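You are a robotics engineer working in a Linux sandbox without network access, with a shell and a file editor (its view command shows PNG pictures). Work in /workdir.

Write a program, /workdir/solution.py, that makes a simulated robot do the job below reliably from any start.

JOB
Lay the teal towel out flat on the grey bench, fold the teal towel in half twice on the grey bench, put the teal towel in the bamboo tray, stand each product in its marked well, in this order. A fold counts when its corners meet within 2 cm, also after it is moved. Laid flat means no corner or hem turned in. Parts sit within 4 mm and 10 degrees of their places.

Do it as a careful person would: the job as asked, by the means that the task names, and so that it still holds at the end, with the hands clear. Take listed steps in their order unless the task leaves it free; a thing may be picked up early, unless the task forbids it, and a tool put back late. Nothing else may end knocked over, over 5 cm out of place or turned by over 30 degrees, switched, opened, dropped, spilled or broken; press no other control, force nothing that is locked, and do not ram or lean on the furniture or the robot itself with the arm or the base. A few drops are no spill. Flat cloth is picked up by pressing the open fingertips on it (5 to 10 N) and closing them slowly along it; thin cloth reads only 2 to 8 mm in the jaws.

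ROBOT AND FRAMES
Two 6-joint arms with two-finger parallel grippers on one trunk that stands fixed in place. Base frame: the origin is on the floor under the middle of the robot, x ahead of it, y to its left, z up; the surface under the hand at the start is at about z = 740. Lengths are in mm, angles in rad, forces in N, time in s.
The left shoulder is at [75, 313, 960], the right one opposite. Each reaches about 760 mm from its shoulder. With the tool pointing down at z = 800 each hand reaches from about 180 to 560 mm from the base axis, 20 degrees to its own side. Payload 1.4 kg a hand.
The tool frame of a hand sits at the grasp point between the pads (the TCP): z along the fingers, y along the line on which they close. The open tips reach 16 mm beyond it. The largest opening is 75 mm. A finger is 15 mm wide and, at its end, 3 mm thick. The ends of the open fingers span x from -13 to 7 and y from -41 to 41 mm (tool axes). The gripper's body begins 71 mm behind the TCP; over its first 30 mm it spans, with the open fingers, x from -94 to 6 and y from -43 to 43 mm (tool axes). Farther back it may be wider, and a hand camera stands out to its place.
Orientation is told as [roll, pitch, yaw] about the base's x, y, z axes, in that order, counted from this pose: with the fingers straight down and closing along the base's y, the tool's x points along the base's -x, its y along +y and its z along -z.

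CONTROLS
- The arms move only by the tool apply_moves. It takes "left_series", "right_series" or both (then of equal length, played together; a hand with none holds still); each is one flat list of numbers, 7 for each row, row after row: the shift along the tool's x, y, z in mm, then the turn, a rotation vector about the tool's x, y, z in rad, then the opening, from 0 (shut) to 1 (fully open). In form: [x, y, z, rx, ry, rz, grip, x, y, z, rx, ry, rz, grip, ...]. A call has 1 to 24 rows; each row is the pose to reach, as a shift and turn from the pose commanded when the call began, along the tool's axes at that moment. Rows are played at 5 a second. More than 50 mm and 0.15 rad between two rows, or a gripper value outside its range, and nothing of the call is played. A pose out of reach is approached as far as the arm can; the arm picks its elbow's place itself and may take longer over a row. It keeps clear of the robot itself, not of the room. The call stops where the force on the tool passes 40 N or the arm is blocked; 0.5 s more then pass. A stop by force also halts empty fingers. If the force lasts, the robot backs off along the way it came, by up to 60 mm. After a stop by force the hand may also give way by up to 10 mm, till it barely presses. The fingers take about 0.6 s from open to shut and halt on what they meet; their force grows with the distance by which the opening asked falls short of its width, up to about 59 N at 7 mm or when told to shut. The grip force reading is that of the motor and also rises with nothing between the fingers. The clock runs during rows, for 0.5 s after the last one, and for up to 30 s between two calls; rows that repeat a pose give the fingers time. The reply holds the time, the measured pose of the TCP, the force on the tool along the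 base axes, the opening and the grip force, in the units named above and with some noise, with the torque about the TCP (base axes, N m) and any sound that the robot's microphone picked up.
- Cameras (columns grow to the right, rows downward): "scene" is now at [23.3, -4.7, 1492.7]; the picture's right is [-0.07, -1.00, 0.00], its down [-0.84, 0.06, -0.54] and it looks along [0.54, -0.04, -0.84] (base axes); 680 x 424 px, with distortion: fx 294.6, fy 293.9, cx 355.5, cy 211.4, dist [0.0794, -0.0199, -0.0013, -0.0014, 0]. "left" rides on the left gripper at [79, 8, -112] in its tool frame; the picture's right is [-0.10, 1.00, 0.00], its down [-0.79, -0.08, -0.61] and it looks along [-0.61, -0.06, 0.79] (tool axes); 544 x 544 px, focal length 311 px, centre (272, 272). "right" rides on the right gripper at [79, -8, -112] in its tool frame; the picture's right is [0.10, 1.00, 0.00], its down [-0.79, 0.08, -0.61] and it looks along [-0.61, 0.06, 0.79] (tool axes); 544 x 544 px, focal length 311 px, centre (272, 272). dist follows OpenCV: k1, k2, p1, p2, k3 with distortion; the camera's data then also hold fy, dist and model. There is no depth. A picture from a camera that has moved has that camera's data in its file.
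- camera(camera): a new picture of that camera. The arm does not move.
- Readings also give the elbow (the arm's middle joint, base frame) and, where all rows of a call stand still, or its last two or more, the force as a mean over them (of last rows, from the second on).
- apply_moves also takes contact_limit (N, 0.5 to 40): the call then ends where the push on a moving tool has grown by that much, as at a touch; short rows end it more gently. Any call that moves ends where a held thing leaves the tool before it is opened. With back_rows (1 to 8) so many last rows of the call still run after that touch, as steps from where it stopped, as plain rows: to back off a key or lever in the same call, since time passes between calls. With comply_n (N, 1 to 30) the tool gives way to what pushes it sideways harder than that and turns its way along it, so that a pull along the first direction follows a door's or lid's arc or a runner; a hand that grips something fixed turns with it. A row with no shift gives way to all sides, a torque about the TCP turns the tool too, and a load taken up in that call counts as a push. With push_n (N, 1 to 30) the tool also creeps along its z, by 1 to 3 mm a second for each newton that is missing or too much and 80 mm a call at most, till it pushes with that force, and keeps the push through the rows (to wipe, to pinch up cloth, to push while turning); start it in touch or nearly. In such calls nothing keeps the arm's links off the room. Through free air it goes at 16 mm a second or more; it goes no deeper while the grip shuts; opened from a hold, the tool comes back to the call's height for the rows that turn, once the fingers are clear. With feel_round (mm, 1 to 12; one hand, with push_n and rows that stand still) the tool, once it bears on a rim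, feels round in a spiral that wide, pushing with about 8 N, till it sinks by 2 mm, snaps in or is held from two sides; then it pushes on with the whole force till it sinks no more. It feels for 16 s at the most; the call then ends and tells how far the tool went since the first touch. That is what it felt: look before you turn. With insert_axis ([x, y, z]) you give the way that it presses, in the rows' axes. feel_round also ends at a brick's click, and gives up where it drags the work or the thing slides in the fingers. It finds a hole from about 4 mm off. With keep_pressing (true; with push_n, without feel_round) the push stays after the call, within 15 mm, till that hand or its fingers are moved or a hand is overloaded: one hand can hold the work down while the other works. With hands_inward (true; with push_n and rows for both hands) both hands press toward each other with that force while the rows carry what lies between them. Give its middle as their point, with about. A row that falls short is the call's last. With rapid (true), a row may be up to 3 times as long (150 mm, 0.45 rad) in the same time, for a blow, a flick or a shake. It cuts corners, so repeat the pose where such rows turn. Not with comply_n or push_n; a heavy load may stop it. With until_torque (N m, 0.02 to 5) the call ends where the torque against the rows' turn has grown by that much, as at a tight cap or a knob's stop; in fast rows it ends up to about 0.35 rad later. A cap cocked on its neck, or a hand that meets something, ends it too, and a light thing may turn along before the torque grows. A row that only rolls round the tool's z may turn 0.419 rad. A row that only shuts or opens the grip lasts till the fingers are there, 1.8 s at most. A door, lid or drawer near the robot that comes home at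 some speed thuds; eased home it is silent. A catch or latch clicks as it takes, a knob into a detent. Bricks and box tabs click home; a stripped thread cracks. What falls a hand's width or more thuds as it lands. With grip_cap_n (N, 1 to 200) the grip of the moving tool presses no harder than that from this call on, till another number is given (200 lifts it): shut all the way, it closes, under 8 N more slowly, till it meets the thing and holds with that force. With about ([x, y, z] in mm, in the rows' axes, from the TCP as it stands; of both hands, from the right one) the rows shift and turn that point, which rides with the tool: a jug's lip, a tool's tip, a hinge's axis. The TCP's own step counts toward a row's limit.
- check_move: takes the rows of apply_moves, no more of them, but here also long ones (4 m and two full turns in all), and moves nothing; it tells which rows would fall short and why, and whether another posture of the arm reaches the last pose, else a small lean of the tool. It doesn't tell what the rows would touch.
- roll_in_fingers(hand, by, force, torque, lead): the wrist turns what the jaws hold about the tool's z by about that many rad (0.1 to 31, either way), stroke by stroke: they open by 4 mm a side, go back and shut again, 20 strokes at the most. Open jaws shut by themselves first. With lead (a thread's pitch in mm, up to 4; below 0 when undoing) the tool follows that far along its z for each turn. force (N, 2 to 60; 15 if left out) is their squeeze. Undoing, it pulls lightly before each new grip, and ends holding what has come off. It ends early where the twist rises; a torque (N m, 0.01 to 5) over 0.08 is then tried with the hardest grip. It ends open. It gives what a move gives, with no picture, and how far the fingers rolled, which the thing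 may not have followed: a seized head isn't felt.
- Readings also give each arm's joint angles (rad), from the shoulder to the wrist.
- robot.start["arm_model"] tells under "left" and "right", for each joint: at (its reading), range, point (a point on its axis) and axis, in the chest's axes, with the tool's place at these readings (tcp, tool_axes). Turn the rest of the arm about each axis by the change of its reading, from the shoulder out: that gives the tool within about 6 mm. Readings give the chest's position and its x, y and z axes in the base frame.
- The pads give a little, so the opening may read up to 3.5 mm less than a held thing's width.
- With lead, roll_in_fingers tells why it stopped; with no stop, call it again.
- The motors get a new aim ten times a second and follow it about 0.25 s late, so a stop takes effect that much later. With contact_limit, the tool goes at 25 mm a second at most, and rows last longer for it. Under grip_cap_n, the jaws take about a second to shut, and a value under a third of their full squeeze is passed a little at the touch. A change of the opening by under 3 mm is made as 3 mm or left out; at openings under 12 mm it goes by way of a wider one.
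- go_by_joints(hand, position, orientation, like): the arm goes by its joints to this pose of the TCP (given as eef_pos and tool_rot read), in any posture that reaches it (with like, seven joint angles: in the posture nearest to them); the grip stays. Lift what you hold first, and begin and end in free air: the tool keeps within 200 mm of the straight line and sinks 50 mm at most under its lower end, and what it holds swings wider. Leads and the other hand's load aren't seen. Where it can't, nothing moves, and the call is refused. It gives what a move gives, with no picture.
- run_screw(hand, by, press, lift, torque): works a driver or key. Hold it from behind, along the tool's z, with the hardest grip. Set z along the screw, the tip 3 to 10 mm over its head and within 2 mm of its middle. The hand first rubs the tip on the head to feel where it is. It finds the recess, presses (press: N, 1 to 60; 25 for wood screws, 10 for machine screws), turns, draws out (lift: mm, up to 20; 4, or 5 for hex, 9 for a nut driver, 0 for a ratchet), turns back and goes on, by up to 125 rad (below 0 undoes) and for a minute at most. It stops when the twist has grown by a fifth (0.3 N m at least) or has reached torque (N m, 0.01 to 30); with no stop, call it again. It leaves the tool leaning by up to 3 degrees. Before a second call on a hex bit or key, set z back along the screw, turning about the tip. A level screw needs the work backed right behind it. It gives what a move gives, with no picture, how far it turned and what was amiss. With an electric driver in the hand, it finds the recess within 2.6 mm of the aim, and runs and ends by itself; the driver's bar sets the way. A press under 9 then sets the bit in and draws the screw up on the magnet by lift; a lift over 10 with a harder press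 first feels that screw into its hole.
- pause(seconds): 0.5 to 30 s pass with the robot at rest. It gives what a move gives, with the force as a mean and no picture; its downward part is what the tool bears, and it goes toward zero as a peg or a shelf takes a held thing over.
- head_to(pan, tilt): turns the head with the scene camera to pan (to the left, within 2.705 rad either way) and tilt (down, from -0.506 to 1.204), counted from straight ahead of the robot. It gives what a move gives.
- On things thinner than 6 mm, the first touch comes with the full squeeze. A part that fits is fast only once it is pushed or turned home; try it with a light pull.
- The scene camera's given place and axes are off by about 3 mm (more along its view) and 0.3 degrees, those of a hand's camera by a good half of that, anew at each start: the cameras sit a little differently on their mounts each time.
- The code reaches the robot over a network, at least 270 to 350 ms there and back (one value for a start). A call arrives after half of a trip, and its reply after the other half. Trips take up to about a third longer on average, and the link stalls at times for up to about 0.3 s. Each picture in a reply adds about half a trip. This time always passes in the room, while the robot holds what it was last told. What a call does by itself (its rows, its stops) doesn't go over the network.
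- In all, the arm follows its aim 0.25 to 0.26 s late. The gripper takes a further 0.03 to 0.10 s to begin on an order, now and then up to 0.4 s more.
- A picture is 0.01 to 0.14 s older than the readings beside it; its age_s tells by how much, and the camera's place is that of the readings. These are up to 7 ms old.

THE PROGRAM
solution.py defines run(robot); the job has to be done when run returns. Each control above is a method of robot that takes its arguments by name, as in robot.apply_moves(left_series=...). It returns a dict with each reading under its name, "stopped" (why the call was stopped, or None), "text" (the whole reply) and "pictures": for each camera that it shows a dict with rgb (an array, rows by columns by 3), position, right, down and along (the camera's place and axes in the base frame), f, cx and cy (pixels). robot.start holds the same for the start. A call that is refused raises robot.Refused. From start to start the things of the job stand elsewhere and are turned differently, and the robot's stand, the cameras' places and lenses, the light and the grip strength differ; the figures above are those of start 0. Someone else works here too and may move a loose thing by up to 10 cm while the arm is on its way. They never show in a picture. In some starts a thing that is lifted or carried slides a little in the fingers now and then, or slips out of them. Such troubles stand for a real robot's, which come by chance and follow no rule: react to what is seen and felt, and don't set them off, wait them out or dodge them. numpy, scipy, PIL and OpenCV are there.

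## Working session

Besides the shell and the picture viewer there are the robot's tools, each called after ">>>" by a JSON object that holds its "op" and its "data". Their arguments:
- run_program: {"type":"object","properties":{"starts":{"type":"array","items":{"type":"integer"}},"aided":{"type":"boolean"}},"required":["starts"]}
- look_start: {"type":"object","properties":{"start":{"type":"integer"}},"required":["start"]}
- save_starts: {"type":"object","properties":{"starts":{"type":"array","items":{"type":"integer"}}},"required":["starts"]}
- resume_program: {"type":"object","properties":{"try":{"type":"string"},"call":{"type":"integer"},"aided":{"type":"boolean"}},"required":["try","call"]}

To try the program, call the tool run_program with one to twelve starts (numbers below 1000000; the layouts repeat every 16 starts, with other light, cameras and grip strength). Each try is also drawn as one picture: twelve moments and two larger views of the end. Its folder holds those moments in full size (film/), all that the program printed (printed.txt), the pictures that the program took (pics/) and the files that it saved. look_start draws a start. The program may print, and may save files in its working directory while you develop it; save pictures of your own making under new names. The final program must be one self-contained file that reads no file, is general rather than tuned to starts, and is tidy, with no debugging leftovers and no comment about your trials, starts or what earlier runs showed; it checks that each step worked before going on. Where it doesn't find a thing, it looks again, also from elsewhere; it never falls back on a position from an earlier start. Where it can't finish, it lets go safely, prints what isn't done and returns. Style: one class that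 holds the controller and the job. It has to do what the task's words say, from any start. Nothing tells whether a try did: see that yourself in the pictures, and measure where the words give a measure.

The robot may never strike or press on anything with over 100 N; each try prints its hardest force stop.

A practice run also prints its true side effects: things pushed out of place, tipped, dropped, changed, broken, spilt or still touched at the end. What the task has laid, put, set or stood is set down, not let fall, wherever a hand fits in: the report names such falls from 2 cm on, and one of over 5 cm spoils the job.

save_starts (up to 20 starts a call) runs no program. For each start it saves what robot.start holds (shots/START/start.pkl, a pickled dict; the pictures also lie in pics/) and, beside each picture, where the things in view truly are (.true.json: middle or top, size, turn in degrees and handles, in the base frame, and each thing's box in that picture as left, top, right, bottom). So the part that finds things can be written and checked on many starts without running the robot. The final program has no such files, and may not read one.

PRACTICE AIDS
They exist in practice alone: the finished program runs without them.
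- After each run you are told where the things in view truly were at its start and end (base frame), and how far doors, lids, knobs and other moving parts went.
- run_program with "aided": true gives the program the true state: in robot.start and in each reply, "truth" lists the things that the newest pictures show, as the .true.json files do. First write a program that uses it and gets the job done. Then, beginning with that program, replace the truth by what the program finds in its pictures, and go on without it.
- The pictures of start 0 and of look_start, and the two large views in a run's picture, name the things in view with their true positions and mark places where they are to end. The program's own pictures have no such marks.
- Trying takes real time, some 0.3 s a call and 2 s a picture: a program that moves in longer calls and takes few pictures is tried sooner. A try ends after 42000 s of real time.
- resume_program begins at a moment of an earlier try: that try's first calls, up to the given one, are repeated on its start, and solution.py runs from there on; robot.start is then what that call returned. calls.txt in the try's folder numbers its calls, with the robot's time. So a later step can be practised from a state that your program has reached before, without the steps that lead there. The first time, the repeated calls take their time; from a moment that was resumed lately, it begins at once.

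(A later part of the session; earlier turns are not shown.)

```bash
cd /workdir && cat runs/108_start285/out.txt | cut -c1-200 | head -130; echo; cat runs/108_start315/out.txt | cut -c1-200 | head -130
```

```text
1 3.8 carry/travel/park l tips [258.2 471.2 944.1] err [-1.8  1.1  0.1] [ 0.3 -0.  -0.1] F [-1.5, -1.8, -0.3] gap 75.0
1 3.8 carry/travel/park r tips [ 259.5 -470.3  943. ] err [-0.5 -0.2 -1. ] [-0.3 -0.1 -0. ] F [-1.8, 0.9, -1.7] gap 75.0
2 cam scene look/overlook/survey [[280, 77, 743], [403, 2, 743], [526, 72, 743], [370, 210, 743]] 801.0 0.35
3 10.1 carry/travel/calibrate l tips [548.9 259.  930.6] err [-0.   0.5  1.5] [-0.3  0.  -0. ] F [-2.5, 0.8, -0.9] gap 75.0
3 10.1 carry/travel/calibrate r tips [ 327.2 -259.9  951.6] err [-2.1  0.6 -0.3] [0.3 0.2 0.1] F [-1.2, -1.1, -1.0] gap 75.0
4 cam left look/calibrate/_run_code [[280, 77, 743], [403, 2, 743], [526, 72, 743], [370, 210, 743]] 801.0 0.35
5 cam right look/calibrate/_run_code [[280, 77, 743], [403, 2, 743], [526, 72, 743], [370, 210, 743]] 801.0 0.35
6 15.9 carry/travel/calibrate l tips [580.4 248.6 884. ] err [0.4 2.  3.8] [-0.1 -0.1  0.5] F [-0.4, 0.5, 0.0] gap 75.0
6 15.9 carry/travel/calibrate r tips [ 291.9 -275.6  911.5] err [-1.  -0.4 -0.2] [-0.1  0.  -0.3] F [0.4, 0.8, 0.9] gap 75.0
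7 cam left look/calibrate/_run_code [[280, 77, 743], [403, 2, 743], [526, 72, 743], [370, 210, 743]] 801.0 0.35
8 cam right look/calibrate/_run_code [[280, 77, 743], [403, 2, 743], [526, 72, 743], [370, 210, 743]] 801.0 0.35
9 21.7 carry/travel/calibrate l tips [591.9 271.8 885.9] err [-0.4 -0.4 -1.8] [ 0.1  0.4 -0.1] F [1.5, -0.7, 0.4] gap 75.0
9 21.7 carry/travel/calibrate r tips [ 284.5 -283.6  928.6] err [ 0.9 -0.6  0.5] [-0.3 -0.3  0.4] F [1.3, 0.3, 1.0] gap 75.0
10 cam left look/calibrate/_run_code [[280, 77, 743], [403, 2, 743], [526, 72, 743], [370, 210, 743]] 801.0 0.35
11 cam right look/calibrate/_run_code [[280, 77, 743], [403, 2, 743], [526, 72, 743], [370, 210, 743]] 801.0 0.35
==== MARK cal 11 21.7 23
12 27.2 carry/travel/park l tips [262.2 469.5 942.6] err [ 2.1 -0.4 -1.4] [-0.3 -0.1  0.2] F [1.7, 1.6, 1.2] gap 75.0
12 27.2 carry/travel/park r tips [ 262.3 -468.4  944. ] err [ 2.1  1.5 -0. ] [ 0.1 -0.7  0. ] F [-0.4, 0.9, -0.9] gap 75.0
13 cam scene look/overlook/survey [[280, 77, 743], [403, 2, 743], [526, 72, 743], [370, 210, 743]] 801.0 0.35
14 cam scene look/overlook/lay_flat [[280, 77, 743], [403, 2, 743], [526, 72, 743], [370, 210, 743]] 801.0 0.35
FLAT 0.343 [143. 147. 221. 142.] [[402.0, 3.0], [279.0, 74.0]]
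15 33.9 carry/travel/take_corner r tips [299.4  71.2 822.8] err [0.3 1.1 3.8] [ 0.5 -0.1  0.2] F [-0.4, -1.4, 1.1] gap 75.0
16 cam right look/take_corner/spread [[280, 77, 743], [403, 2, 743], [526, 72, 743], [370, 210, 743]] 801.0 0.35
17 36.1 press/pinch/take_corner r tips [301.3  74.7 762.5] err [-0.2  1.4  4.5] [ 0.4 -0.1  0.3] F [0.4, -0.6, 1.2] gap 42.0
18 37.9 press/pinch/take_corner r tips [302.   74.4 744.5] err [ 0.3  2.6 14.5] [ 0.5 -0.3  0.1] F [-0.3, -1.1, 5.5] gap 42.0
19 48.0 pinch/take_corner/spread r tips [303.8  78.5 744.6] err [ 2.1  6.4 15.2] [ 1.5 -0.2  0.3] F [0.5, -0.2, 5.5] gap 4.6
20 49.5 carry/rise/take_corner r tips [302.9  79.3 786.7] err [-0.6  0.6 -2.8] [0.4 0.8 0.1] F [-0.8, -2.6, -1.0] gap 4.0
HOLD right 20 19 4.0
21 53.3 carry/drape/trail r tips [ 304.9 -102.7  793.7] err [-0.1 -0.3 -1.2] [-0.5  0.  -0.5] F [0.5, 0.5, -0.8] gap 3.6
22 cam scene look/spread/lay_flat [[297, -119, 806], [413, -24, 743], [536, 86, 743], [276, 176, 743]] 806.0 0.5
HANG 22 [ 22. 143. 303. 285.] (array([273. , 176.4, 744. ]), np.float64(-39.56163144759779), np.float64(22.953330392407786))
23 58.0 carry/travel/take_corner l tips [289.7 147.  820.5] err [ 1.2 -0.9  1.5] [-0.5 -0.2 -0.1] F [-0.4, 0.8, 1.6] gap 75.0
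24 cam left look/take_corner/spread [[297, -119, 806], [413, -24, 743], [536, 86, 743], [276, 176, 743]] 806.0 0.5
25 60.2 press/pinch/take_corner l tips [282.6 147.6 759.3] err [-0.7  0.1  1.3] [ 0.2 -0.  -0.1] F [-2.7, 1.3, 1.7] gap 44.0
26 62.1 press/pinch/take_corner l tips [284.9 146.2 743.8] err [ 0.9 -0.9 11.3] [-0.  -0.2  0.1] F [-2.2, 0.0, 8.7] gap 44.0
27 70.9 pinch/take_corner/spread l tips [284.  144.3 743.6] err [ 0.3 -2.7 11.7] [-0.9  0.7  0.3] F [-3.6, 1.1, 10.0] gap 4.8
28 72.3 carry/rise/take_corner l tips [282.1 142.7 786.9] err [-1.7 -1.3 -1.7] [-0.7  0.8  0.3] F [-0.6, 0.5, -1.8] gap 4.8
HOLD left 28 23 4.8
29 77.6 carry/hang_out/spread l tips [ 587.4  191.2 1047.5] err [-2.4 -0.8 -2.3] [-0.3  0.9 -0. ] F [-1.3, 0.2, -0.3] gap 4.4
29 77.6 carry/hang_out/spread r tips [ 586.2  -46.7 1047.7] err [-3.7  1.7 -2.2] [0.1 0.7 0.5] F [-1.8, -2.0, -0.8] gap 3.2
30 83.3 carry/lay_down/hang_out l tips [270.5 191.9 748.1] err [ 2.3 -0.1 -0.9] [ 0.2 -0.8 -0.3] F [-1.0, -0.2, 0.5] gap 4.4
30 83.3 carry/lay_down/hang_out r tips [270.4 -47.8 749.6] err [2.2 0.7 0.6] [ 0.1 -0.8  0.3] F [-1.2, -1.1, 0.5] gap 3.2
31 84.4 carry/lay_down/hang_out l tips [270.5 192.2 748.1] err [ 2.3  0.2 -0.9] [ 0.2 -0.8 -0.3] F [-0.2, -0.4, -0.3] gap 4.4
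31 84.4 carry/lay_down/hang_out r tips [270.5 -47.7 749.7] err [2.3 0.8 0.7] [ 0.1 -1.   0.3] F [-1.3, -1.5, -0.3] gap 3.2
32 85.9 set_opening/let_go/lay_down l tips [269.4 186.9 751.7] err [ 1.4 -4.7  2.6] [-1.2  0.1 -0.1] F [1.2, -0.4, 2.7] gap 44.4
32 85.9 set_opening/let_go/lay_down r tips [270.4 -47.4 749.8] err [2.2 1.  0.8] [ 0.3 -0.7  0.1] F [0.3, 0.2, 1.3] gap 45.4
33 87.4 carry/rise/let_go l tips [267.9 185.2 811. ] err [-1.3 -1.5 -0.7] [-0.7  0.5 -0.1] F [0.9, -0.3, -0.7] gap 44.4
33 87.4 carry/rise/let_go r tips [269.2 -48.9 807.3] err [-1.2 -1.4 -2.5] [-0.3 -0.   0.1] F [-1.0, -0.7, -2.6] gap 45.4
34 91.7 carry/travel/park l tips [261.3 468.8 944.5] err [ 1.2 -1.1  0.5] [-0.3 -0.3  0.2] F [-2.0, -2.1, -1.6] gap 44.4
34 91.7 carry/travel/park r tips [ 261.7 -469.   943.2] err [ 1.5  0.9 -0.8] [ 0.1 -0.7 -0. ] F [-0.1, 2.4, -0.1] gap 45.4
35 cam scene look/overlook/lay_flat [[260, -75, 751], [564, -43, 743], [548, 271, 743], [254, 231, 744]] 764.0 0.96
FLAT 0.963 [302. 310. 295. 303.] [[260.0, -74.0], [253.0, 230.0]]
36 97.0 carry/travel/smooth l tips [275.5 211.5 795. ] err [1.5 0.5 1. ] [ 0.  -0.3  0.5] F [0.4, -0.6, 2.8] gap 0.0
36 97.0 carry/travel/smooth r tips [280.  -51.8 797.2] err [1.3 0.4 3.2] [ 0.1 -0.5 -0.2] F [-1.6, -1.4, 0.9] gap 0.0
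37 98.2 press/smooth/lay_flat l tips [274.5 211.7 758.9] err [0.5 0.6 0.9] [ 0.2 -0.   0.2] F [-0.9, 0.0, 1.7] gap 0.0
37 98.2 press/smooth/lay_flat r tips [280.1 -51.9 759.8] err [1.5 0.4 1.8] [-0.1 -0.3 -0.2] F [0.3, 0.1, 1.1] gap 0.0
38 100.1 press/smooth/lay_flat l tips [275.2 210.4 744.3] err [1.7 0.  9.3] [ 0.1 -0.1  0.2] F [0.0, 1.5, 11.0] gap 0.0
38 100.1 press/smooth/lay_flat r tips [279.1 -51.9 742.4] err [ 2.1  0.7 10.4] [ 0.2 -0.5 -0. ] F [0.3, -1.4, 7.4] gap 0.0
39 102.2 smooth/lay_flat/do_towel l tips [265.9 204.8 744.3] err [32.1 -3.  12.5] [ 0.1 -6.2  0.1] F [3.9, 1.7, 18.7] gap 0.0
39 102.2 smooth/lay_flat/do_towel r tips [252.1 -58.5 742.8] err [19.1 14.9 10.7] [ 3.3 -3.5 -0.1] F [3.1, 0.9, 7.3] gap 0.0
40 103.9 carry/rise/smooth l tips [265.6 208.3 802.5] err [-0.3  3.2 -1.8] [1.1 0.  0.2] F [-1.5, -1.1, -2.9] gap 0.0
40 103.9 carry/rise/smooth r tips [251.6 -60.3 799.4] err [-0.5 -1.8 -3.3] [-0.3  0.1 -0.1] F [-0.1, 1.0, -2.7] gap 0.0
41 108.2 carry/travel/park l tips [260.5 468.9 943.2] err [ 0.4 -1.1 -0.8] [-0.1 -0.4 -0.2] F [-0.2, -0.6, -0.2] gap 0.0
41 108.2 carry/travel/park r tips [ 260.8 -469.5  943. ] err [ 0.7  0.5 -1. ] [ 0.1 -0.6  0.1] F [-0.3, 1.2, -0.2] gap 0.0
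42 cam scene look/overlook/lay_flat [[228, -83, 748], [538, -67, 743], [543, 243, 743], [227, 228, 744]] 753.0 0.99
FLAT 0.99 [308. 305. 314. 307.] [[227.0, -82.0], [226.0, 226.0]]
43 115.1 carry/travel/take_edge l tips [523.5 221.6 807.5] err [ 1.3 -1.6  3. ] [ 0.1 -0.5 -0.1] F [9.3, -2.6, 1.1] gap 74.8
43 115.1 carry/travel/take_edge r tips [515.7 -50.8 808.4] err [ 0.6 -0.9  3.8] [ 0.4 -0.3 -0.2] F [1.3, 0.0, -0.6] gap 74.8
44 cam right look/take_edge/fold [[228, -83, 748], [538, -67, 743], [543, 243, 743], [227, 228, 744]] 753.0 0.99
45 cam left look/take_edge/fold [[228, -83, 748], [538, -67, 743], [543, 243, 743], [227, 228, 744]] 753.0 0.99
46 118.1 press/pinch/take_edge l tips [519.5 225.6 762.9] err [ 0.9 -1.3  4.4] [-0.  -0.4  0.1] F [-1.6, 0.5, 0.6] gap 41.6
46 118.1 press/pinch/take_edge r tips [520.4 -45.6 760.9] err [-1.6  0.4  2.4] [-0.4  0.2 -0.2] F [-3.6, -1.5, -0.2] gap 41.6
47 120.0 press/pinch/take_edge l tips [519.1 226.5 740.5] err [ 1.5 -1.6 10. ] [-0.  -0.5  0.1] F [0.2, -0.4, 3.1] gap 41.8
47 120.0 press/pinch/take_edge r tips [525.  -45.  747.3] err [ 1.4  1.3 16.8] [-0.  -0.4 -0.2] F [1.4, 0.8, 5.4] gap 41.6
48 123.7 pinch/take_edge/fold l tips [511.6 225.3 742.4] err [11.5 -1.9 12.6] [-0.3 -2.3 -0.2] F [7.5, -1.5, 3.6] gap 4.0
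48 123.7 pinch/take_edge/fold r tips [518.6 -39.5 747.9] err [12.4  7.2 17.7] [ 2.2 -2.5 -0.1] F [0.3, 0.2, 4.4] gap 4.4
49 125.0 carry/rise/take_edge l tips [514.6 225.8 775.2] err [2.8 0.5 4.8] [ 0.  -1.  -0.1] F [-2.5, 0.6, -0.3] gap 3.6
49 125.0 carry/rise/take_edge r tips [518.6 -38.1 777.7] err [0.1 1.1 1.7] [1.  0.1 0.1] F [-8.5, -3.6, 0.1] gap 4.6
50 130.7 carry/drape/fold l tips [402.9 207.  826.2] err [-1.1 -1.9 -2.8] [-0.5  0.6 -0.2] F [3.2, -0.7, 0.9] gap 3.6
50 130.7 carry/drape/fold r tips [388.2 -57.8 827.3] err [-0.8  0.7 -1.7] [0.3 0.5 0.3] F [3.3, 1.6, -1.1] gap 4.4
51 132.2 carry/drape/fold l tips [385.6 206.6 815.4] err [-0.9 -1.4 -1.6] [-0.5  0.6  0.1] F [6.9, -2.2, -1.4] gap 3.6
51 132.2 carry/drape/fold r tips [370.9 -58.1 815.3] err [-0.6  1.3 -1.7] [0.3 0.5 0.3] F [1.9, 0.5, 0.1] gap 4.4
52 cam left look/fold/fold_twice [[286, -80, 749], [374, -81, 816], [392, 215, 819], [297, 230, 744]] 827.0 0.52
53 cam right look/fold/fold_twice [[286, -80, 749], [374, -81, 816], [392, 215, 819], [297, 230, 744]] 827.0 0.52
W left [290.4 230.2 744. ] None [ 95. -24.  71.] [17. -0.]
W right [286.4 -79.4 744. ] None [84. 21. 71.] [23. 30.]
54 135.4 carry/drape/fold l tips [362.3 205.7 785.3] err [-0.2 -1.1 -1.6] [-0.5  0.6 -0. ] F [1.9, -0.6, -0.6] gap 3.4
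54 135.4 carry/drape/fold r tips [341.5 -58.8 785.5] err [-0.8  1.4 -1.5] [0.6 0.7 0.4] F [0.3, 0.9, -1.4] gap 4.4
55 cam left look/fold/fold_twice [[286, -80, 749], [345, -82, 785], [366, 215, 788], [297, 230, 744]] 795.0 0.52
56 cam right look/fold/fold_twice [[286, -80, 749], [345, -82, 785], [366, 215, 788], [297, 230, 744]] 795.0 0.52
W left [291.5 228.2 744. ] None [ 71. -23.  41.] [17. -0.]
W right [285.1 -78.4 744. ] None [56. 20. 42.] [23. 30.]
57 138.9 carry/drape/fold l tips [345.5 201.8 760.7] err [ 6.5 -3.2  4.5] [-0.7 -1.4  0.2] F [0.6, -1.1, 6.9] gap 3.4
57 138.9 carry/drape/fold r tips [318.2 -58.4 759. ] err [1.9 3.4 2.9] [ 1.  -0.   0.3] F [0.9, 0.5, 1.0] gap 4.4
58 cam left look/fold/fold_twice [[282, -79, 749], [323, -81, 754], [349, 213, 768], [297, 230, 745]] 778.0 0.52
59 cam right look/fold/fold_twice [[282, -79, 749], [323, -81, 754], [349, 213, 768], [297, 230, 745]] 778.0 0.52
W left [287.7 227.2 744. ] None [ 58. -25.  17.] [17. -0.]
W right [278.8 -72.4 744. ] None [39. 14. 15.] [23. 30.]
60 142.4 fold/fold_twice/do_towel l tips [325.7 203.  771.4] err [ 1.8 -1.2 -0.3] [-0.4 -0.2 -0.2] F [0.7, -1.6, -0.7] gap 43.6
60 142.4 fold/fold_twice/do_towel r tips [302.7 -62.  771. ] err [ 1.4  0.7 -0.7] [-0.2  0.1  0.4] F [1.2, 1.4, -2.0] gap 44.4
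61 145.3 carry/fold/fold_twice l tips [310.4 205.2 837.5] err [0.5 0.1 0.5] [ 0.2 -0.4  0.3] F [-1.8, 0.2, 0.0] gap 43.6
61 145.3 carry/fold/fold_twice r tips [284.5 -60.8 833.5] err [-0.8 -1.3 -3.5] [-0.5 -0.  -0.2] F [-0.9, 0.3, -1.8] gap 44.4
62 150.3 carry/travel/park l tips [259.2 470.3 944.2] err [-0.8  0.2  0.2] [ 0.4 -0.3 -0.3] F [-1.6, -1.5, -0.6] gap 43.6
62 150.3 carry/travel/park r tips [ 262.8 -469.   941.9] err [ 2.6  1.1 -2.1] [-0.3 -0.6  0.6] F [-1.9, 2.5, -2.0] gap 44.4
63 cam scene look/overlook/fold_twice [[273, -77, 748], [282, -72, 757], [317, 232, 749], [299, 232, 744]] 763.0 0.52
TW 2 [[271.0, -75.0, 748.0], [426.0, -89.0, 748.0], [460.0, 230.0, 748.0], [297.0, 230.0, 748.0]] [155. 320. 163. 306.] 0.52 [[273.0, -77.0, 748.0], [282.0, -72.0, 757.0], [317.0, 232.0, 749.0], [299.
==== MARK tw63 63 150.3 288
64 157.0 carry/travel/peek r tips [336.4 200.2 792.6] err [ 0.2 -1.9  1.7] [ 0.2  0.  -0. ] F [-3.6, -5.3, 0.6] gap 75.0
65 158.1 carry/travel/peek r tips [336.5 200.1 792.9] err [ 0.3 -2.   2. ] [ 0.2  0.1 -0. ] F [-3.2, -3.4, 0.1] gap 75.0
66 cam right look/peek/<genexpr> [[273, -77, 748], [282, -72, 757], [317, 232, 749], [299, 232, 744]] 763.0 0.52
PEEK f1 right 66 18.226683735666228
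67 162.7 carry/travel/peek r tips [318.  -64.5 793.7] err [-0.4  2.3  2.8] [ 0.4 -0.1 -0.1] F [0.0, 0.4, 0.4] gap 75.0
68 cam right look/peek/<genexpr> [[273, -77, 748], [282, -72, 757], [317, 232, 749], [299, 232, 744]] 763.0 0.52
PEEK f1 right 68 12.563980261047805
69 168.3 carry/travel/slide r tips [363.4  72.7 794.4] err [-0.2 -1.2  0.4] [-0.2 -0.3 -0.1] F [-4.0, -5.4, 0.7] gap 75.0
70 169.5 press/slide/fold_twice r tips [364.5  75.2 762.7] err [ 0.8  1.2 -0.3] [ 0.3 -0.6 -0. ] F [-0.8, -1.5, -0.3] gap 75.0
71 171.2 press/slide/fold_twice r tips [364.6  74.7 750.3] err [ 1.8  2.  10.3] [ 0.5 -0.8 -0. ] F [6.8, 9.2, 2.2] gap 75.0
72 175.5 carry/slide/fold_twice r tips [356.    9.8 747.9] err [3.  9.5 7.9] [ 1.8 -0.5  0.5] F [1.2, 2.6, 3.1] gap 74.8
73 177.2 carry/rise/slide r tips [354.8  11.6 806. ] err [-1.   1.6 -1.9] [0.7 0.8 0.3] F [8.3, 6.2, -1.1] gap 75.0
74 181.3 carry/travel/park r tips [ 261.6 -471.   944.1] err [ 1.5 -1.   0.1] [-0.3 -0.3 -0. ] F [-1.0, 0.5, -0.9] gap 75.0
75 cam scene look/overlook/fold_twice [[210, 95, 749], [216, 88, 757], [505, 69, 749], [503, 87, 744]] 767.0 0.5
TW 2 [[197.0, -60.0, 748.0], [514.0, -70.0, 748.0], [497.0, 83.0, 748.0], [209.0, 94.0, 748.0]] [317. 154. 289. 154.] 0.49 [[210.0, 95.0, 749.0], [216.0, 88.0, 757.0], [505.0, 69.0, 749.0], [503.0, 87
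==== MARK tw75 75 181.3 323
76 187.2 carry/travel/take_edge l tips [481.1  63.  812.7] err [1.2 0.3 3.7] [ 0.  -0.1  0.2] F [-0.8, 0.3, 0.5] gap 74.8
76 187.2 carry/travel/take_edge r tips [498.9 -50.4 812.3] err [ 1.2 -2.   3.3] [-0.2 -0.1 -0.2] F [-0.1, -0.3, 0.4] gap 75.0
77 cam right look/take_edge/fold [[210, 95, 749], [216, 88, 757], [505, 69, 749], [503, 87, 744]] 767.0 0.5
78 cam left look/take_edge/fold [[210, 95, 749], [216, 88, 757], [505, 69, 749], [503, 87, 744]] 767.0 0.5
79 190.1 press/pinch/take_edge l tips [476.8  64.9 766.3] err [ 0.4 -1.   3.3] [-0.1 -0.2  0.3] F [1.0, -0.6, 0.3] gap 55.6
79 190.1 press/pinch/take_edge r tips [495.4 -46.6 766.6] err [ 1.7 -2.5  3.6] [-0.1 -0.3  0.1] F [0.6, -1.0, 0.6] gap 56.0
80 192.0 press/pinch/take_edge l tips [477.3  65.3 746.7] err [ 1.4 -1.6 11.7] [-0.2 -0.3  0.3] F [-1.6, 0.2, 5.2] gap 55.6

1 3.8 carry/travel/park l tips [259.5 470.1 943.7] err [-0.5  0.1 -0.3] [ 0.1  0.1 -0.1] F [0.7, 0.9, 0.4] gap 75.0
1 3.8 carry/travel/park r tips [ 260.1 -471.5  944.2] err [ 0.2 -1.3  0.2] [-0.6  0.3 -0.1] F [-1.5, 0.5, -1.0] gap 75.0
2 cam scene look/overlook/survey [[280, -23, 743], [403, -98, 743], [526, -28, 743], [370, 110, 743]] 801.0 0.35
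3 9.9 carry/travel/calibrate l tips [519.1 174.5 927.5] err [-1.6  2.  -1.5] [-0.1  0.4 -0.3] F [-2.1, 1.3, -0.5] gap 75.0
3 9.9 carry/travel/calibrate r tips [ 298.3 -335.2  951.3] err [ 0.3 -0.5 -0.6] [0.4 0.5 0.3] F [0.4, -0.5, 0.3] gap 75.0
4 cam left look/calibrate/_run_code [[280, -23, 743], [403, -98, 743], [526, -28, 743], [370, 110, 743]] 801.0 0.35
5 cam right look/calibrate/_run_code [[280, -23, 743], [403, -98, 743], [526, -28, 743], [370, 110, 743]] 801.0 0.35
6 16.0 carry/travel/calibrate l tips [549.5 156.1 883.6] err [0.4 1.  3.4] [-0.2  0.   0.3] F [-2.6, 0.5, 0.8] gap 75.0
6 16.0 carry/travel/calibrate r tips [ 259.6 -338.6  912.8] err [ 0.5 -0.4  1. ] [-0.  -0.1 -0.1] F [1.1, 0.7, -0.3] gap 75.0
7 cam left look/calibrate/_run_code [[280, -23, 743], [403, -98, 743], [526, -28, 743], [370, 110, 743]] 801.0 0.35
8 cam right look/calibrate/_run_code [[280, -23, 743], [403, -98, 743], [526, -28, 743], [370, 110, 743]] 801.0 0.35
9 20.5 carry/travel/calibrate l tips [561.3 170.3 897.5] err [-4.8 -7.7  9.7] [ 19.6  -5.1 -28.1] F [-4.8, 0.6, -1.1] gap 75.0
9 20.5 carry/travel/calibrate r tips [ 250.6 -341.4  920.1] err [ 3.2  0.9 -7.7] [-15.6   1.4  35.6] F [1.3, -0.2, -1.4] gap 75.0
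     >> ["right hand out of reach, approached as far as the arm can: row 12 (row 12: the arm would meet the robot's body; short by 1.0 mm and 0.052 rad)"]
10 21.6 carry/travel/calibrate l tips [561.3 172.6 892.9] err [-4.8 -5.4  5.2] [ 16.2  -4.1 -23.2] F [-5.7, 0.3, -1.0] gap 75.0
10 21.6 carry/travel/calibrate r tips [ 250.6 -341.5  920.1] err [ 3.2  0.8 -7.7] [-15.7   1.5  35.7] F [0.2, 0.3, -0.7] gap 75.0
     >> ["right hand out of reach, approached as far as the arm can: row 1 (row 1: the arm would meet the robot's body; short by 2.0 mm and 0.122 rad)"]
11 cam left look/calibrate/_run_code [[280, -23, 743], [403, -98, 743], [526, -28, 743], [370, 110, 743]] 801.0 0.35
12 cam right look/calibrate/_run_code [[280, -23, 743], [403, -98, 743], [526, -28, 743], [370, 110, 743]] 801.0 0.35
==== MARK cal 12 21.6 23
13 27.1 carry/travel/park l tips [260.5 467.4 942.7] err [ 0.5 -2.4 -1.3] [-0.7 -0.   0.5] F [-0.8, -1.0, -0.1] gap 75.0
13 27.1 carry/travel/park r tips [ 261.7 -468.6  945.9] err [1.5 1.4 1.9] [ 0.  -0.7 -0.3] F [-1.3, 1.0, -1.2] gap 75.0
14 cam scene look/overlook/survey [[280, -23, 743], [403, -98, 743], [526, -28, 743], [370, 110, 743]] 801.0 0.35
15 cam scene look/overlook/lay_flat [[280, -23, 743], [403, -98, 743], [526, -28, 743], [370, 110, 743]] 801.0 0.35
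FLAT 0.339 [144. 145. 216. 142.] [[405.0, -95.0], [282.0, -23.0]]
16 32.9 carry/travel/take_corner r tips [303.7 -26.3 824.8] err [2.9 2.3 5.8] [ 0.4 -0.6 -0.1] F [-0.1, 0.3, 1.6] gap 75.0
17 cam right look/take_corner/spread [[280, -23, 743], [403, -98, 743], [526, -28, 743], [370, 110, 743]] 801.0 0.35
18 35.1 press/pinch/take_corner r tips [306.7 -28.5 765. ] err [4.1 2.1 7. ] [ 0.4 -0.6 -0.2] F [1.9, 2.6, -0.5] gap 41.9
19 37.1 press/pinch/take_corner r tips [304.9 -29.8 745.5] err [ 6.4  2.9 15.5] [ 0.6 -0.9 -0.2] F [-1.2, -0.3, 6.2] gap 41.9
20 51.6 pinch/take_corner/spread r tips [305.8 -27.7 745.5] err [ 7.4  4.8 16.1] [ 1.1 -0.7 -0.2] F [-1.3, -1.5, 6.9] gap 5.1
21 53.0 carry/rise/take_corner r tips [306.2 -27.  790.1] err [ 0.5  0.7 -0.4] [ 0.2  0.3 -0.1] F [2.6, 1.3, -3.5] gap 5.0
HOLD right 21 16 5.0
22 56.7 carry/drape/trail r tips [ 306.7 -225.4  796.9] err [ 1.7 -0.4  1.9] [-0.2  0.1 -0.6] F [0.6, 0.8, -1.4] gap 4.6
23 cam scene look/spread/lay_flat [[293, -250, 799], [413, -119, 743], [537, -3, 743], [264, 45, 743]] 812.0 0.5
HANG 23 [ 28. 160. 325. 279.] (array([262.8,  46.1, 744. ]), np.float64(-31.983404093497235), np.float64(15.947761947036941))
24 61.6 carry/travel/take_corner l tips [284.4  18.9 825.3] err [ 2.4 -0.9  6.3] [-0.5 -0.2  0.2] F [-0.1, 0.2, 1.6] gap 75.0
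25 cam left look/take_corner/spread [[293, -250, 799], [413, -119, 743], [537, -3, 743], [264, 45, 743]] 812.0 0.5
26 63.8 press/pinch/take_corner l tips [281.4  20.5 765. ] err [ 1.5 -2.6  7. ] [-0.5  0.   0.1] F [-0.8, 1.4, 0.9] gap 44.0
27 65.8 press/pinch/take_corner l tips [281.1  21.8 747.7] err [ 2.7 -3.9 17.7] [-0.6 -0.1  0.3] F [-2.4, 1.0, 7.7] gap 44.0
28 70.7 pinch/take_corner/spread l tips [281.6  12.2 747.7] err [  3.2 -12.8  18.2] [-3.2  0.2  0.5] F [0.2, 0.1, 6.3] gap 4.3
29 72.2 carry/rise/take_corner l tips [279.7   8.1 793.3] err [-1.7 -3.7  0.5] [-1.5  0.8  0.3] F [-4.3, 3.9, -1.3] gap 4.2
HOLD left 29 16 4.2
30 77.5 carry/hang_out/spread l tips [ 587.7   61.5 1051.1] err [-2.2  0.1  1.2] [-1.2  1.   0.4] F [-0.2, 0.2, 0.3] gap 4.2
30 77.5 carry/hang_out/spread r tips [ 587.8 -163.1 1053.3] err [-2.1  0.2  3.4] [0.3 0.2 0.1] F [-1.2, 0.4, -0.4] gap 4.5
31 83.2 carry/lay_down/hang_out l tips [269.5  61.2 751.7] err [ 1.3 -0.3  2.7] [ 0.1 -1.  -0.1] F [0.0, 0.1, 2.2] gap 4.2
31 83.2 carry/lay_down/hang_out r tips [ 273.  -162.4  751.9] err [4.7 0.9 2.9] [ 0.1 -1.1 -0.1] F [-2.4, -1.6, 1.8] gap 4.5
32 84.3 carry/lay_down/hang_out l tips [269.7  61.3 751.8] err [ 1.5 -0.2  2.8] [ 0.1 -1.  -0.1] F [-1.1, 0.5, 0.9] gap 4.2
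32 84.3 carry/lay_down/hang_out r tips [ 272.9 -162.7  751.1] err [4.6 0.6 2.2] [-0.  -1.1 -0.1] F [-1.2, 0.0, 0.4] gap 4.5
33 85.8 set_opening/let_go/lay_down l tips [269.   58.  753.1] err [ 1.  -3.3  4.1] [-0.7 -0.1  0.1] F [-0.6, 0.3, 1.5] gap 45.1
33 85.8 set_opening/let_go/lay_down r tips [ 272.9 -161.9  751.4] err [4.6 1.4 2.5] [-0.  -1.1 -0.1] F [-1.1, -1.7, 0.6] gap 44.5
34 87.3 carry/rise/let_go l tips [267.5  57.6 812. ] err [-1.5 -0.3 -1.1] [-0.3  0.2  0.1] F [-0.4, 0.4, -3.9] gap 45.1
34 87.3 carry/rise/let_go r tips [ 273.8 -162.3  810.2] err [ 0.8 -0.3 -1.2] [-0.3 -0.3 -0.2] F [-1.6, -0.6, -1.3] gap 44.5
35 91.5 carry/travel/park l tips [262.3 468.9 941. ] err [ 2.2 -0.9 -3. ] [-0.5 -0.3  0.1] F [-1.3, -1.3, -0.3] gap 45.1
35 91.5 carry/travel/park r tips [ 261.7 -468.7  944.9] err [1.4 1.3 0.9] [ 0.1 -1.  -0.3] F [-0.2, 1.0, -0.2] gap 44.5
36 cam scene look/overlook/lay_flat [[259, -188, 760], [558, -148, 743], [504, 157, 756], [246, 110, 744]] 773.0 0.89
FLAT 0.879 [292. 307. 270. 296.] [[266.0, -186.0], [245.0, 109.0]]
37 96.9 carry/travel/smooth l tips [283.   88.8 797. ] err [ 0.2 -2.   3. ] [-0.3 -0.5  0.4] F [-0.5, 0.4, 0.8] gap 0.0
37 96.9 carry/travel/smooth r tips [ 302.3 -163.4  800.6] err [3.7 0.3 6.7] [ 0.1 -0.8 -0.5] F [-0.4, -0.4, 1.6] gap 0.0
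38 98.2 press/smooth/lay_flat l tips [284.2  88.2 761.3] err [ 1.5 -2.6  3.3] [-0.3 -0.3  0.5] F [3.0, -1.1, 1.1] gap 0.0
38 98.2 press/smooth/lay_flat r tips [ 303.  -163.2  764.4] err [4.4 0.5 6.4] [ 0.  -0.5 -0.4] F [-0.5, -1.2, 0.1] gap 0.0
39 100.2 press/smooth/lay_flat l tips [284.1  88.6 746.3] err [ 2.9 -4.9 13.4] [-0.4 -0.5  0.5] F [3.3, -2.9, 6.6] gap 0.0
39 100.2 press/smooth/lay_flat r tips [ 299.6 -163.6  744.2] err [ 5.6  0.6 10.2] [ 0.2 -0.8 -0.3] F [0.2, 0.6, 5.2] gap 0.0
40 102.7 smooth/lay_flat/do_towel l tips [248.4  72.4 746.3] err [ 15.7 -11.9  14.3] [-2.6 -2.4  0.4] F [4.1, 1.0, 9.0] gap 0.0
40 102.7 smooth/lay_flat/do_towel r tips [ 268.8 -180.1  743.7] err [35.1 16.  11.7] [ 3.  -6.4 -0.3] F [3.8, 0.4, 9.5] gap 0.0
41 104.4 carry/rise/smooth l tips [247.5  72.6 806.5] err [-0.8  0.2  0.1] [0.  0.2 0.3] F [0.6, -0.5, -4.5] gap 0.0
41 104.4 carry/rise/smooth r tips [ 270.  -181.6  805. ] err [ 1.1 -1.5  1.3] [-0.2 -0.1 -0.3] F [-2.2, -1.2, -2.4] gap 0.0
42 109.0 carry/travel/park l tips [262.4 471.9 941.6] err [ 2.2  2.  -2.4] [-0.3 -0.6  0.2] F [2.4, 1.4, 1.7] gap 0.0
42 109.0 carry/travel/park r tips [ 261.9 -469.7  946.7] err [1.6 0.3 2.7] [-0.2 -1.   0.2] F [-1.8, 1.6, -1.3] gap 0.0
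43 cam scene look/overlook/lay_flat [[213, -202, 752], [520, -181, 743], [505, 134, 743], [198, 95, 744]] 757.0 0.97
FLAT 0.955 [302. 308. 307. 295.] [[217.0, -201.0], [199.0, 94.0]]
44 115.6 carry/travel/take_edge l tips [488.  107.8 808.8] err [0.8 0.  4.3] [-0.2 -0.1  0.1] F [-0.2, -0.3, -0.4] gap 75.0
44 115.6 carry/travel/take_edge r tips [ 502.6 -162.4  810.5] err [3.3 0.9 6. ] [-0.1 -0.3 -0.4] F [-1.9, -0.7, 0.6] gap 75.0
45 cam left look/take_edge/redrape [[213, -202, 752], [520, -181, 743], [505, 134, 743], [198, 95, 744]] 757.0 0.97
46 cam right look/take_edge/redrape [[213, -202, 752], [520, -181, 743], [505, 134, 743], [198, 95, 744]] 757.0 0.97
47 118.5 press/pinch/take_edge l tips [486.1 106.7 766.3] err [ 4.  -2.1  7.9] [-0.5 -0.3 -0. ] F [8.4, -4.3, 0.1] gap 41.9
47 118.5 press/pinch/take_edge r tips [ 507.4 -163.8  767.7] err [ 5.3 -0.4  9.2] [ 0.2 -0.6 -0.5] F [-2.2, -0.8, 1.7] gap 41.9
48 120.4 press/pinch/take_edge l tips [483.  108.8 746.3] err [ 4.9 -2.2 15.8] [-0.6 -0.7  0.1] F [8.0, -4.1, 5.3] gap 41.9
48 120.4 press/pinch/take_edge r tips [ 504.1 -163.1  743.3] err [ 7.2 -0.1 12.8] [ 0.4 -1.  -0.4] F [3.2, 0.8, 3.4] gap 41.9
49 124.6 pinch/take_edge/redrape l tips [476.6 106.  745.9] err [15.7 -4.1 16.1] [-1.  -3.1 -0.2] F [10.3, -3.6, 3.1] gap 4.8
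49 124.6 pinch/take_edge/redrape r tips [ 493.7 -163.5  744.3] err [14.4  0.3 14.4] [ 0.5 -2.6  0. ] F [2.6, 1.0, 4.9] gap 4.2
50 126.0 carry/rise/take_edge l tips [479.6 106.8 777.9] err [2.9 0.8 4. ] [ 0.1 -0.6  0. ] F [7.9, -4.6, -1.0] gap 4.8
50 126.0 carry/rise/take_edge r tips [ 498.  -165.2  776.5] err [ 4.  -1.6  4.2] [-0.3 -0.8  0. ] F [-4.6, -2.1, -0.3] gap 4.2
DRAPE -177.46084632280267 {'left': -45, 'right': -45} [np.float64(10.000000000000002), np.float64(0.0)] True
51 131.3 carry/hang_out/redrape l tips [ 214.1   79.3 1049.6] err [ 2.1  0.7 -0.4] [0.1 0.1 0. ] F [2.0, -1.7, 0.3] gap 4.6
51 131.3 carry/hang_out/redrape r tips [ 212.2 -179.8 1049.6] err [ 0.3  0.7 -0.3] [-0.2  0.3  0.1] F [1.0, -0.2, 1.1] gap 4.0
52 137.0 carry/lay_down/hang_out l tips [525.4  75.4 756.6] err [ 0.4 -3.   5.6] [-1.   0.   0.1] F [-6.6, 4.4, 1.0] gap 4.6
52 137.0 carry/lay_down/hang_out r tips [ 534.3 -179.5  759.1] err [8.8 0.7 8.1] [ 0.7 -1.5 -0.4] F [-4.5, -2.0, 0.5] gap 4.0
53 138.7 set_opening/let_go/lay_down l tips [524.9  75.7 756.8] err [-0.  -2.7  5.8] [-1.   0.2  0. ] F [-1.4, 0.9, 0.7] gap 44.6
53 138.7 set_opening/let_go/lay_down r tips [ 530.8 -180.7  758.6] err [ 5.6 -0.4  7.6] [ 0.2 -0.8 -0.3] F [-3.3, -1.4, -0.1] gap 45.1
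54 140.3 carry/rise/let_go l tips [524.5  74.8 813.5] err [-0.3 -0.7 -3.3] [-0.7  0.7 -0.1] F [-3.6, 2.9, -2.0] gap 44.6
54 140.3 carry/rise/let_go r tips [ 532.4 -182.1  818. ] err [ 1.6 -1.3 -0.6] [-0.2  0.2 -0.4] F [-6.1, -1.1, -2.4] gap 45.1
55 145.2 carry/travel/park l tips [259.7 471.5 943.1] err [-0.4  1.5 -0.9] [-0.  -0.2  0.2] F [-1.1, -1.5, -0.2] gap 44.6
55 145.2 carry/travel/park r tips [ 260.2 -469.6  944.8] err [0.2 0.3 0.8] [ 0.2 -0.   0. ] F [-0.2, 0.2, -0.6] gap 45.1
56 cam scene look/overlook/lay_flat [[266, -212, 749], [578, -199, 743], [547, 99, 759], [264, 103, 744]] 770.0 0.94
FLAT 0.957 [304. 294. 286. 312.] [[269.0, -210.0], [265.0, 102.0]]
57 150.8 carry/travel/smooth l tips [301.5  78.1 798.2] err [ 0.8 -3.6  4.2] [-0.5 -0.5  0.4] F [0.7, -0.5, 0.9] gap 0.0
57 150.8 carry/travel/smooth r tips [ 308.4 -188.4  799.8] err [4.6 0.9 5.8] [-0.  -0.6 -0.4] F [4.0, 0.9, -1.2] gap 0.0
58 152.1 press/smooth/lay_flat l tips [299.9  79.3 760.7] err [-0.6 -2.5  2.7] [-0.2 -0.2  0.3] F [2.0, -1.1, 0.8] gap 0.0
58 152.1 press/smooth/lay_flat r tips [ 308.8 -188.2  762.6] err [5.  1.1 4.6] [-0.2 -0.3 -0.5] F [0.2, 0.4, 1.4] gap 0.0
59 154.0 press/smooth/lay_flat l tips [301.2  79.7 746.6] err [ 0.  -4.5 14.4] [-0.4 -0.2  0.6] F [-1.2, -0.1, 7.0] gap 0.0
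59 154.0 press/smooth/lay_flat r tips [ 306.2 -189.1  744.4] err [ 7.5  1.2 10.2] [-0.  -0.8 -0.3] F [0.1, -0.4, 5.2] gap 0.0
60 156.4 smooth/lay_flat/do_towel l tips [254.5  66.5 746.8] err [ 21.5 -17.5  14.7] [-4.1 -3.8  0.3] F [4.0, -0.9, 9.5] gap 0.0
60 156.4 smooth/lay_flat/do_towel r tips [ 268.7 -184.2  743.9] err [35.  12.1 11.9] [ 2.4 -6.1 -0.1] F [3.3, -1.1, 12.3] gap 0.0
61 158.2 carry/rise/smooth l tips [254.7  65.8 806.3] err [ 0.2 -0.6 -0.6] [-0.2  0.2  0.3] F [1.6, -0.4, -4.6] gap 0.0
61 158.2 carry/rise/smooth r tips [ 271.3 -185.8  804.6] err [ 2.6 -1.4  0.7] [-0.6 -0.  -0.3] F [-1.9, 0.3, -2.9] gap 0.0
62 162.6 carry/travel/park l tips [261.4 467.7 941.4] err [ 1.2 -2.1 -2.6] [-0.5 -0.6  0.3] F [-1.2, -1.3, -1.0] gap 0.0
62 162.6 carry/travel/park r tips [ 263.3 -468.8  945. ] err [3.  1.2 1. ] [-0.  -1.   0.1] F [-1.4, 0.3, -0.6] gap 0.0
63 cam scene look/overlook/lay_flat [[218, -214, 748], [533, -208, 743], [524, 108, 743], [211, 96, 745]] 748.0 1.0
FLAT 1.007 [308. 309. 312. 307.] [[221.0, -212.0], [211.0, 95.0]]
64 169.0 carry/travel/take_edge l tips [506.2  89.  810. ] err [ 1.6 -0.   5.5] [-0.2 -0.2  0.7] F [0.8, 0.0, 0.7] gap 75.0
64 169.0 carry/travel/take_edge r tips [ 511.  -189.6  809.6] err [ 1.4 -1.3  5.1] [-0.1 -0.4 -0. ] F [-11.0, -3.9, -0.6] gap 75.0
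65 cam right look/take_edge/fold [[218, -214, 748], [533, -208, 743], [524, 108, 743], [211, 96, 745]] 748.0 1.0
66 cam left look/take_edge/fold [[218, -214, 748], [533, -208, 743], [524, 108, 743], [211, 96, 745]] 748.0 1.0
67 172.1 press/pinch/take_edge l tips [502.5  88.4 763.4] err [ 1.7 -0.3  4.9] [-0.6 -0.6  0.4] F [-4.6, 2.5, 0.2] gap 41.9
67 172.1 press/pinch/take_edge r tips [ 518.6 -189.   765.2] err [1.6 0.  6.7] [-0.  -0.6 -0.3] F [-0.7, 0.5, 0.7] gap 41.9
68 174.0 press/pinch/take_edge l tips [501.9  87.5 746.3] err [ 3.  -1.7 15.8] [-0.4 -0.4  0.1] F [-4.3, 1.1, 5.3] gap 41.9
68 174.0 press/pinch/take_edge r tips [ 520.  -187.8  743.3] err [ 4.7  1.3 12.8] [ 0.  -0.9 -0.2] F [2.2, 0.7, 2.6] gap 41.9
69 177.7 pinch/take_edge/fold l tips [497.3  82.8 745.9] err [15.7 -5.6 15.9] [-1.4 -3.1 -0. ] F [4.1, -0.7, 4.1] gap 5.0
69 177.7 pinch/take_edge/fold r tips [ 510.8 -187.8  745.1] err [13.1  1.7 15.2] [ 0.5 -2.4 -0.3] F [3.7, 1.7, 2.5] gap 5.0
70 178.9 carry/rise/take_edge l tips [500.   82.4 777.3] err [ 2.6 -0.4  3.4] [-0.1 -0.3 -0. ] F [-10.5, 4.5, 0.0] gap 5.0
70 178.9 carry/rise/take_edge r tips [ 514.6 -188.6  779.4] err [ 3.6 -0.8  6.3] [-0.  -0.9 -0.3] F [-8.6, -2.2, 0.2] gap 5.0
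71 184.8 carry/drape/fold l tips [399.5  79.4 828.5] err [ 0.2 -1.7 -0.5] [-0.9  0.3 -0.2] F [4.5, -1.3, 0.6] gap 5.0
71 184.8 carry/drape/fold r tips [ 396.6 -191.1  830.2] err [ 2.6 -0.7  1.2] [ 0.4  0.4 -0.1] F [3.9, 1.6, -1.4] gap 5.0
72 186.4 carry/drape/fold l tips [381.9  78.7 816.2] err [ 0.2 -1.9 -0.9] [-0.7  0.5 -0.3] F [1.2, 0.1, -0.7] gap 5.0
72 186.4 carry/drape/fold r tips [ 378.9 -190.9  818.7] err [2.3 0.1 1.7] [0.4 0.  0. ] F [7.0, 2.3, -1.5] gap 5.0
73 cam left look/fold/fold_twice [[294, -208, 749], [379, -211, 819], [385, 96, 812], [304, 107, 745]] 834.0 0.51
74 cam right look/fold/fold_twice [[294, -208, 749], [379, -211, 819], [385, 96, 812], [304, 107, 745]] 834.0 0.51
W left [298.3 106.5 744. ] None [ 84. -28.  72.] [22. 10.]
W right [ 295.3 -207.5  744. ] None [84. 17. 75.] [17.  0.]
75 189.7 carry/drape/fold l tips [368.4  77.1 785.3] err [-1.5 -1.3 -1.6] [-0.6  1.1 -0.1] F [2.4, -3.0, -0.6] gap 4.8
```

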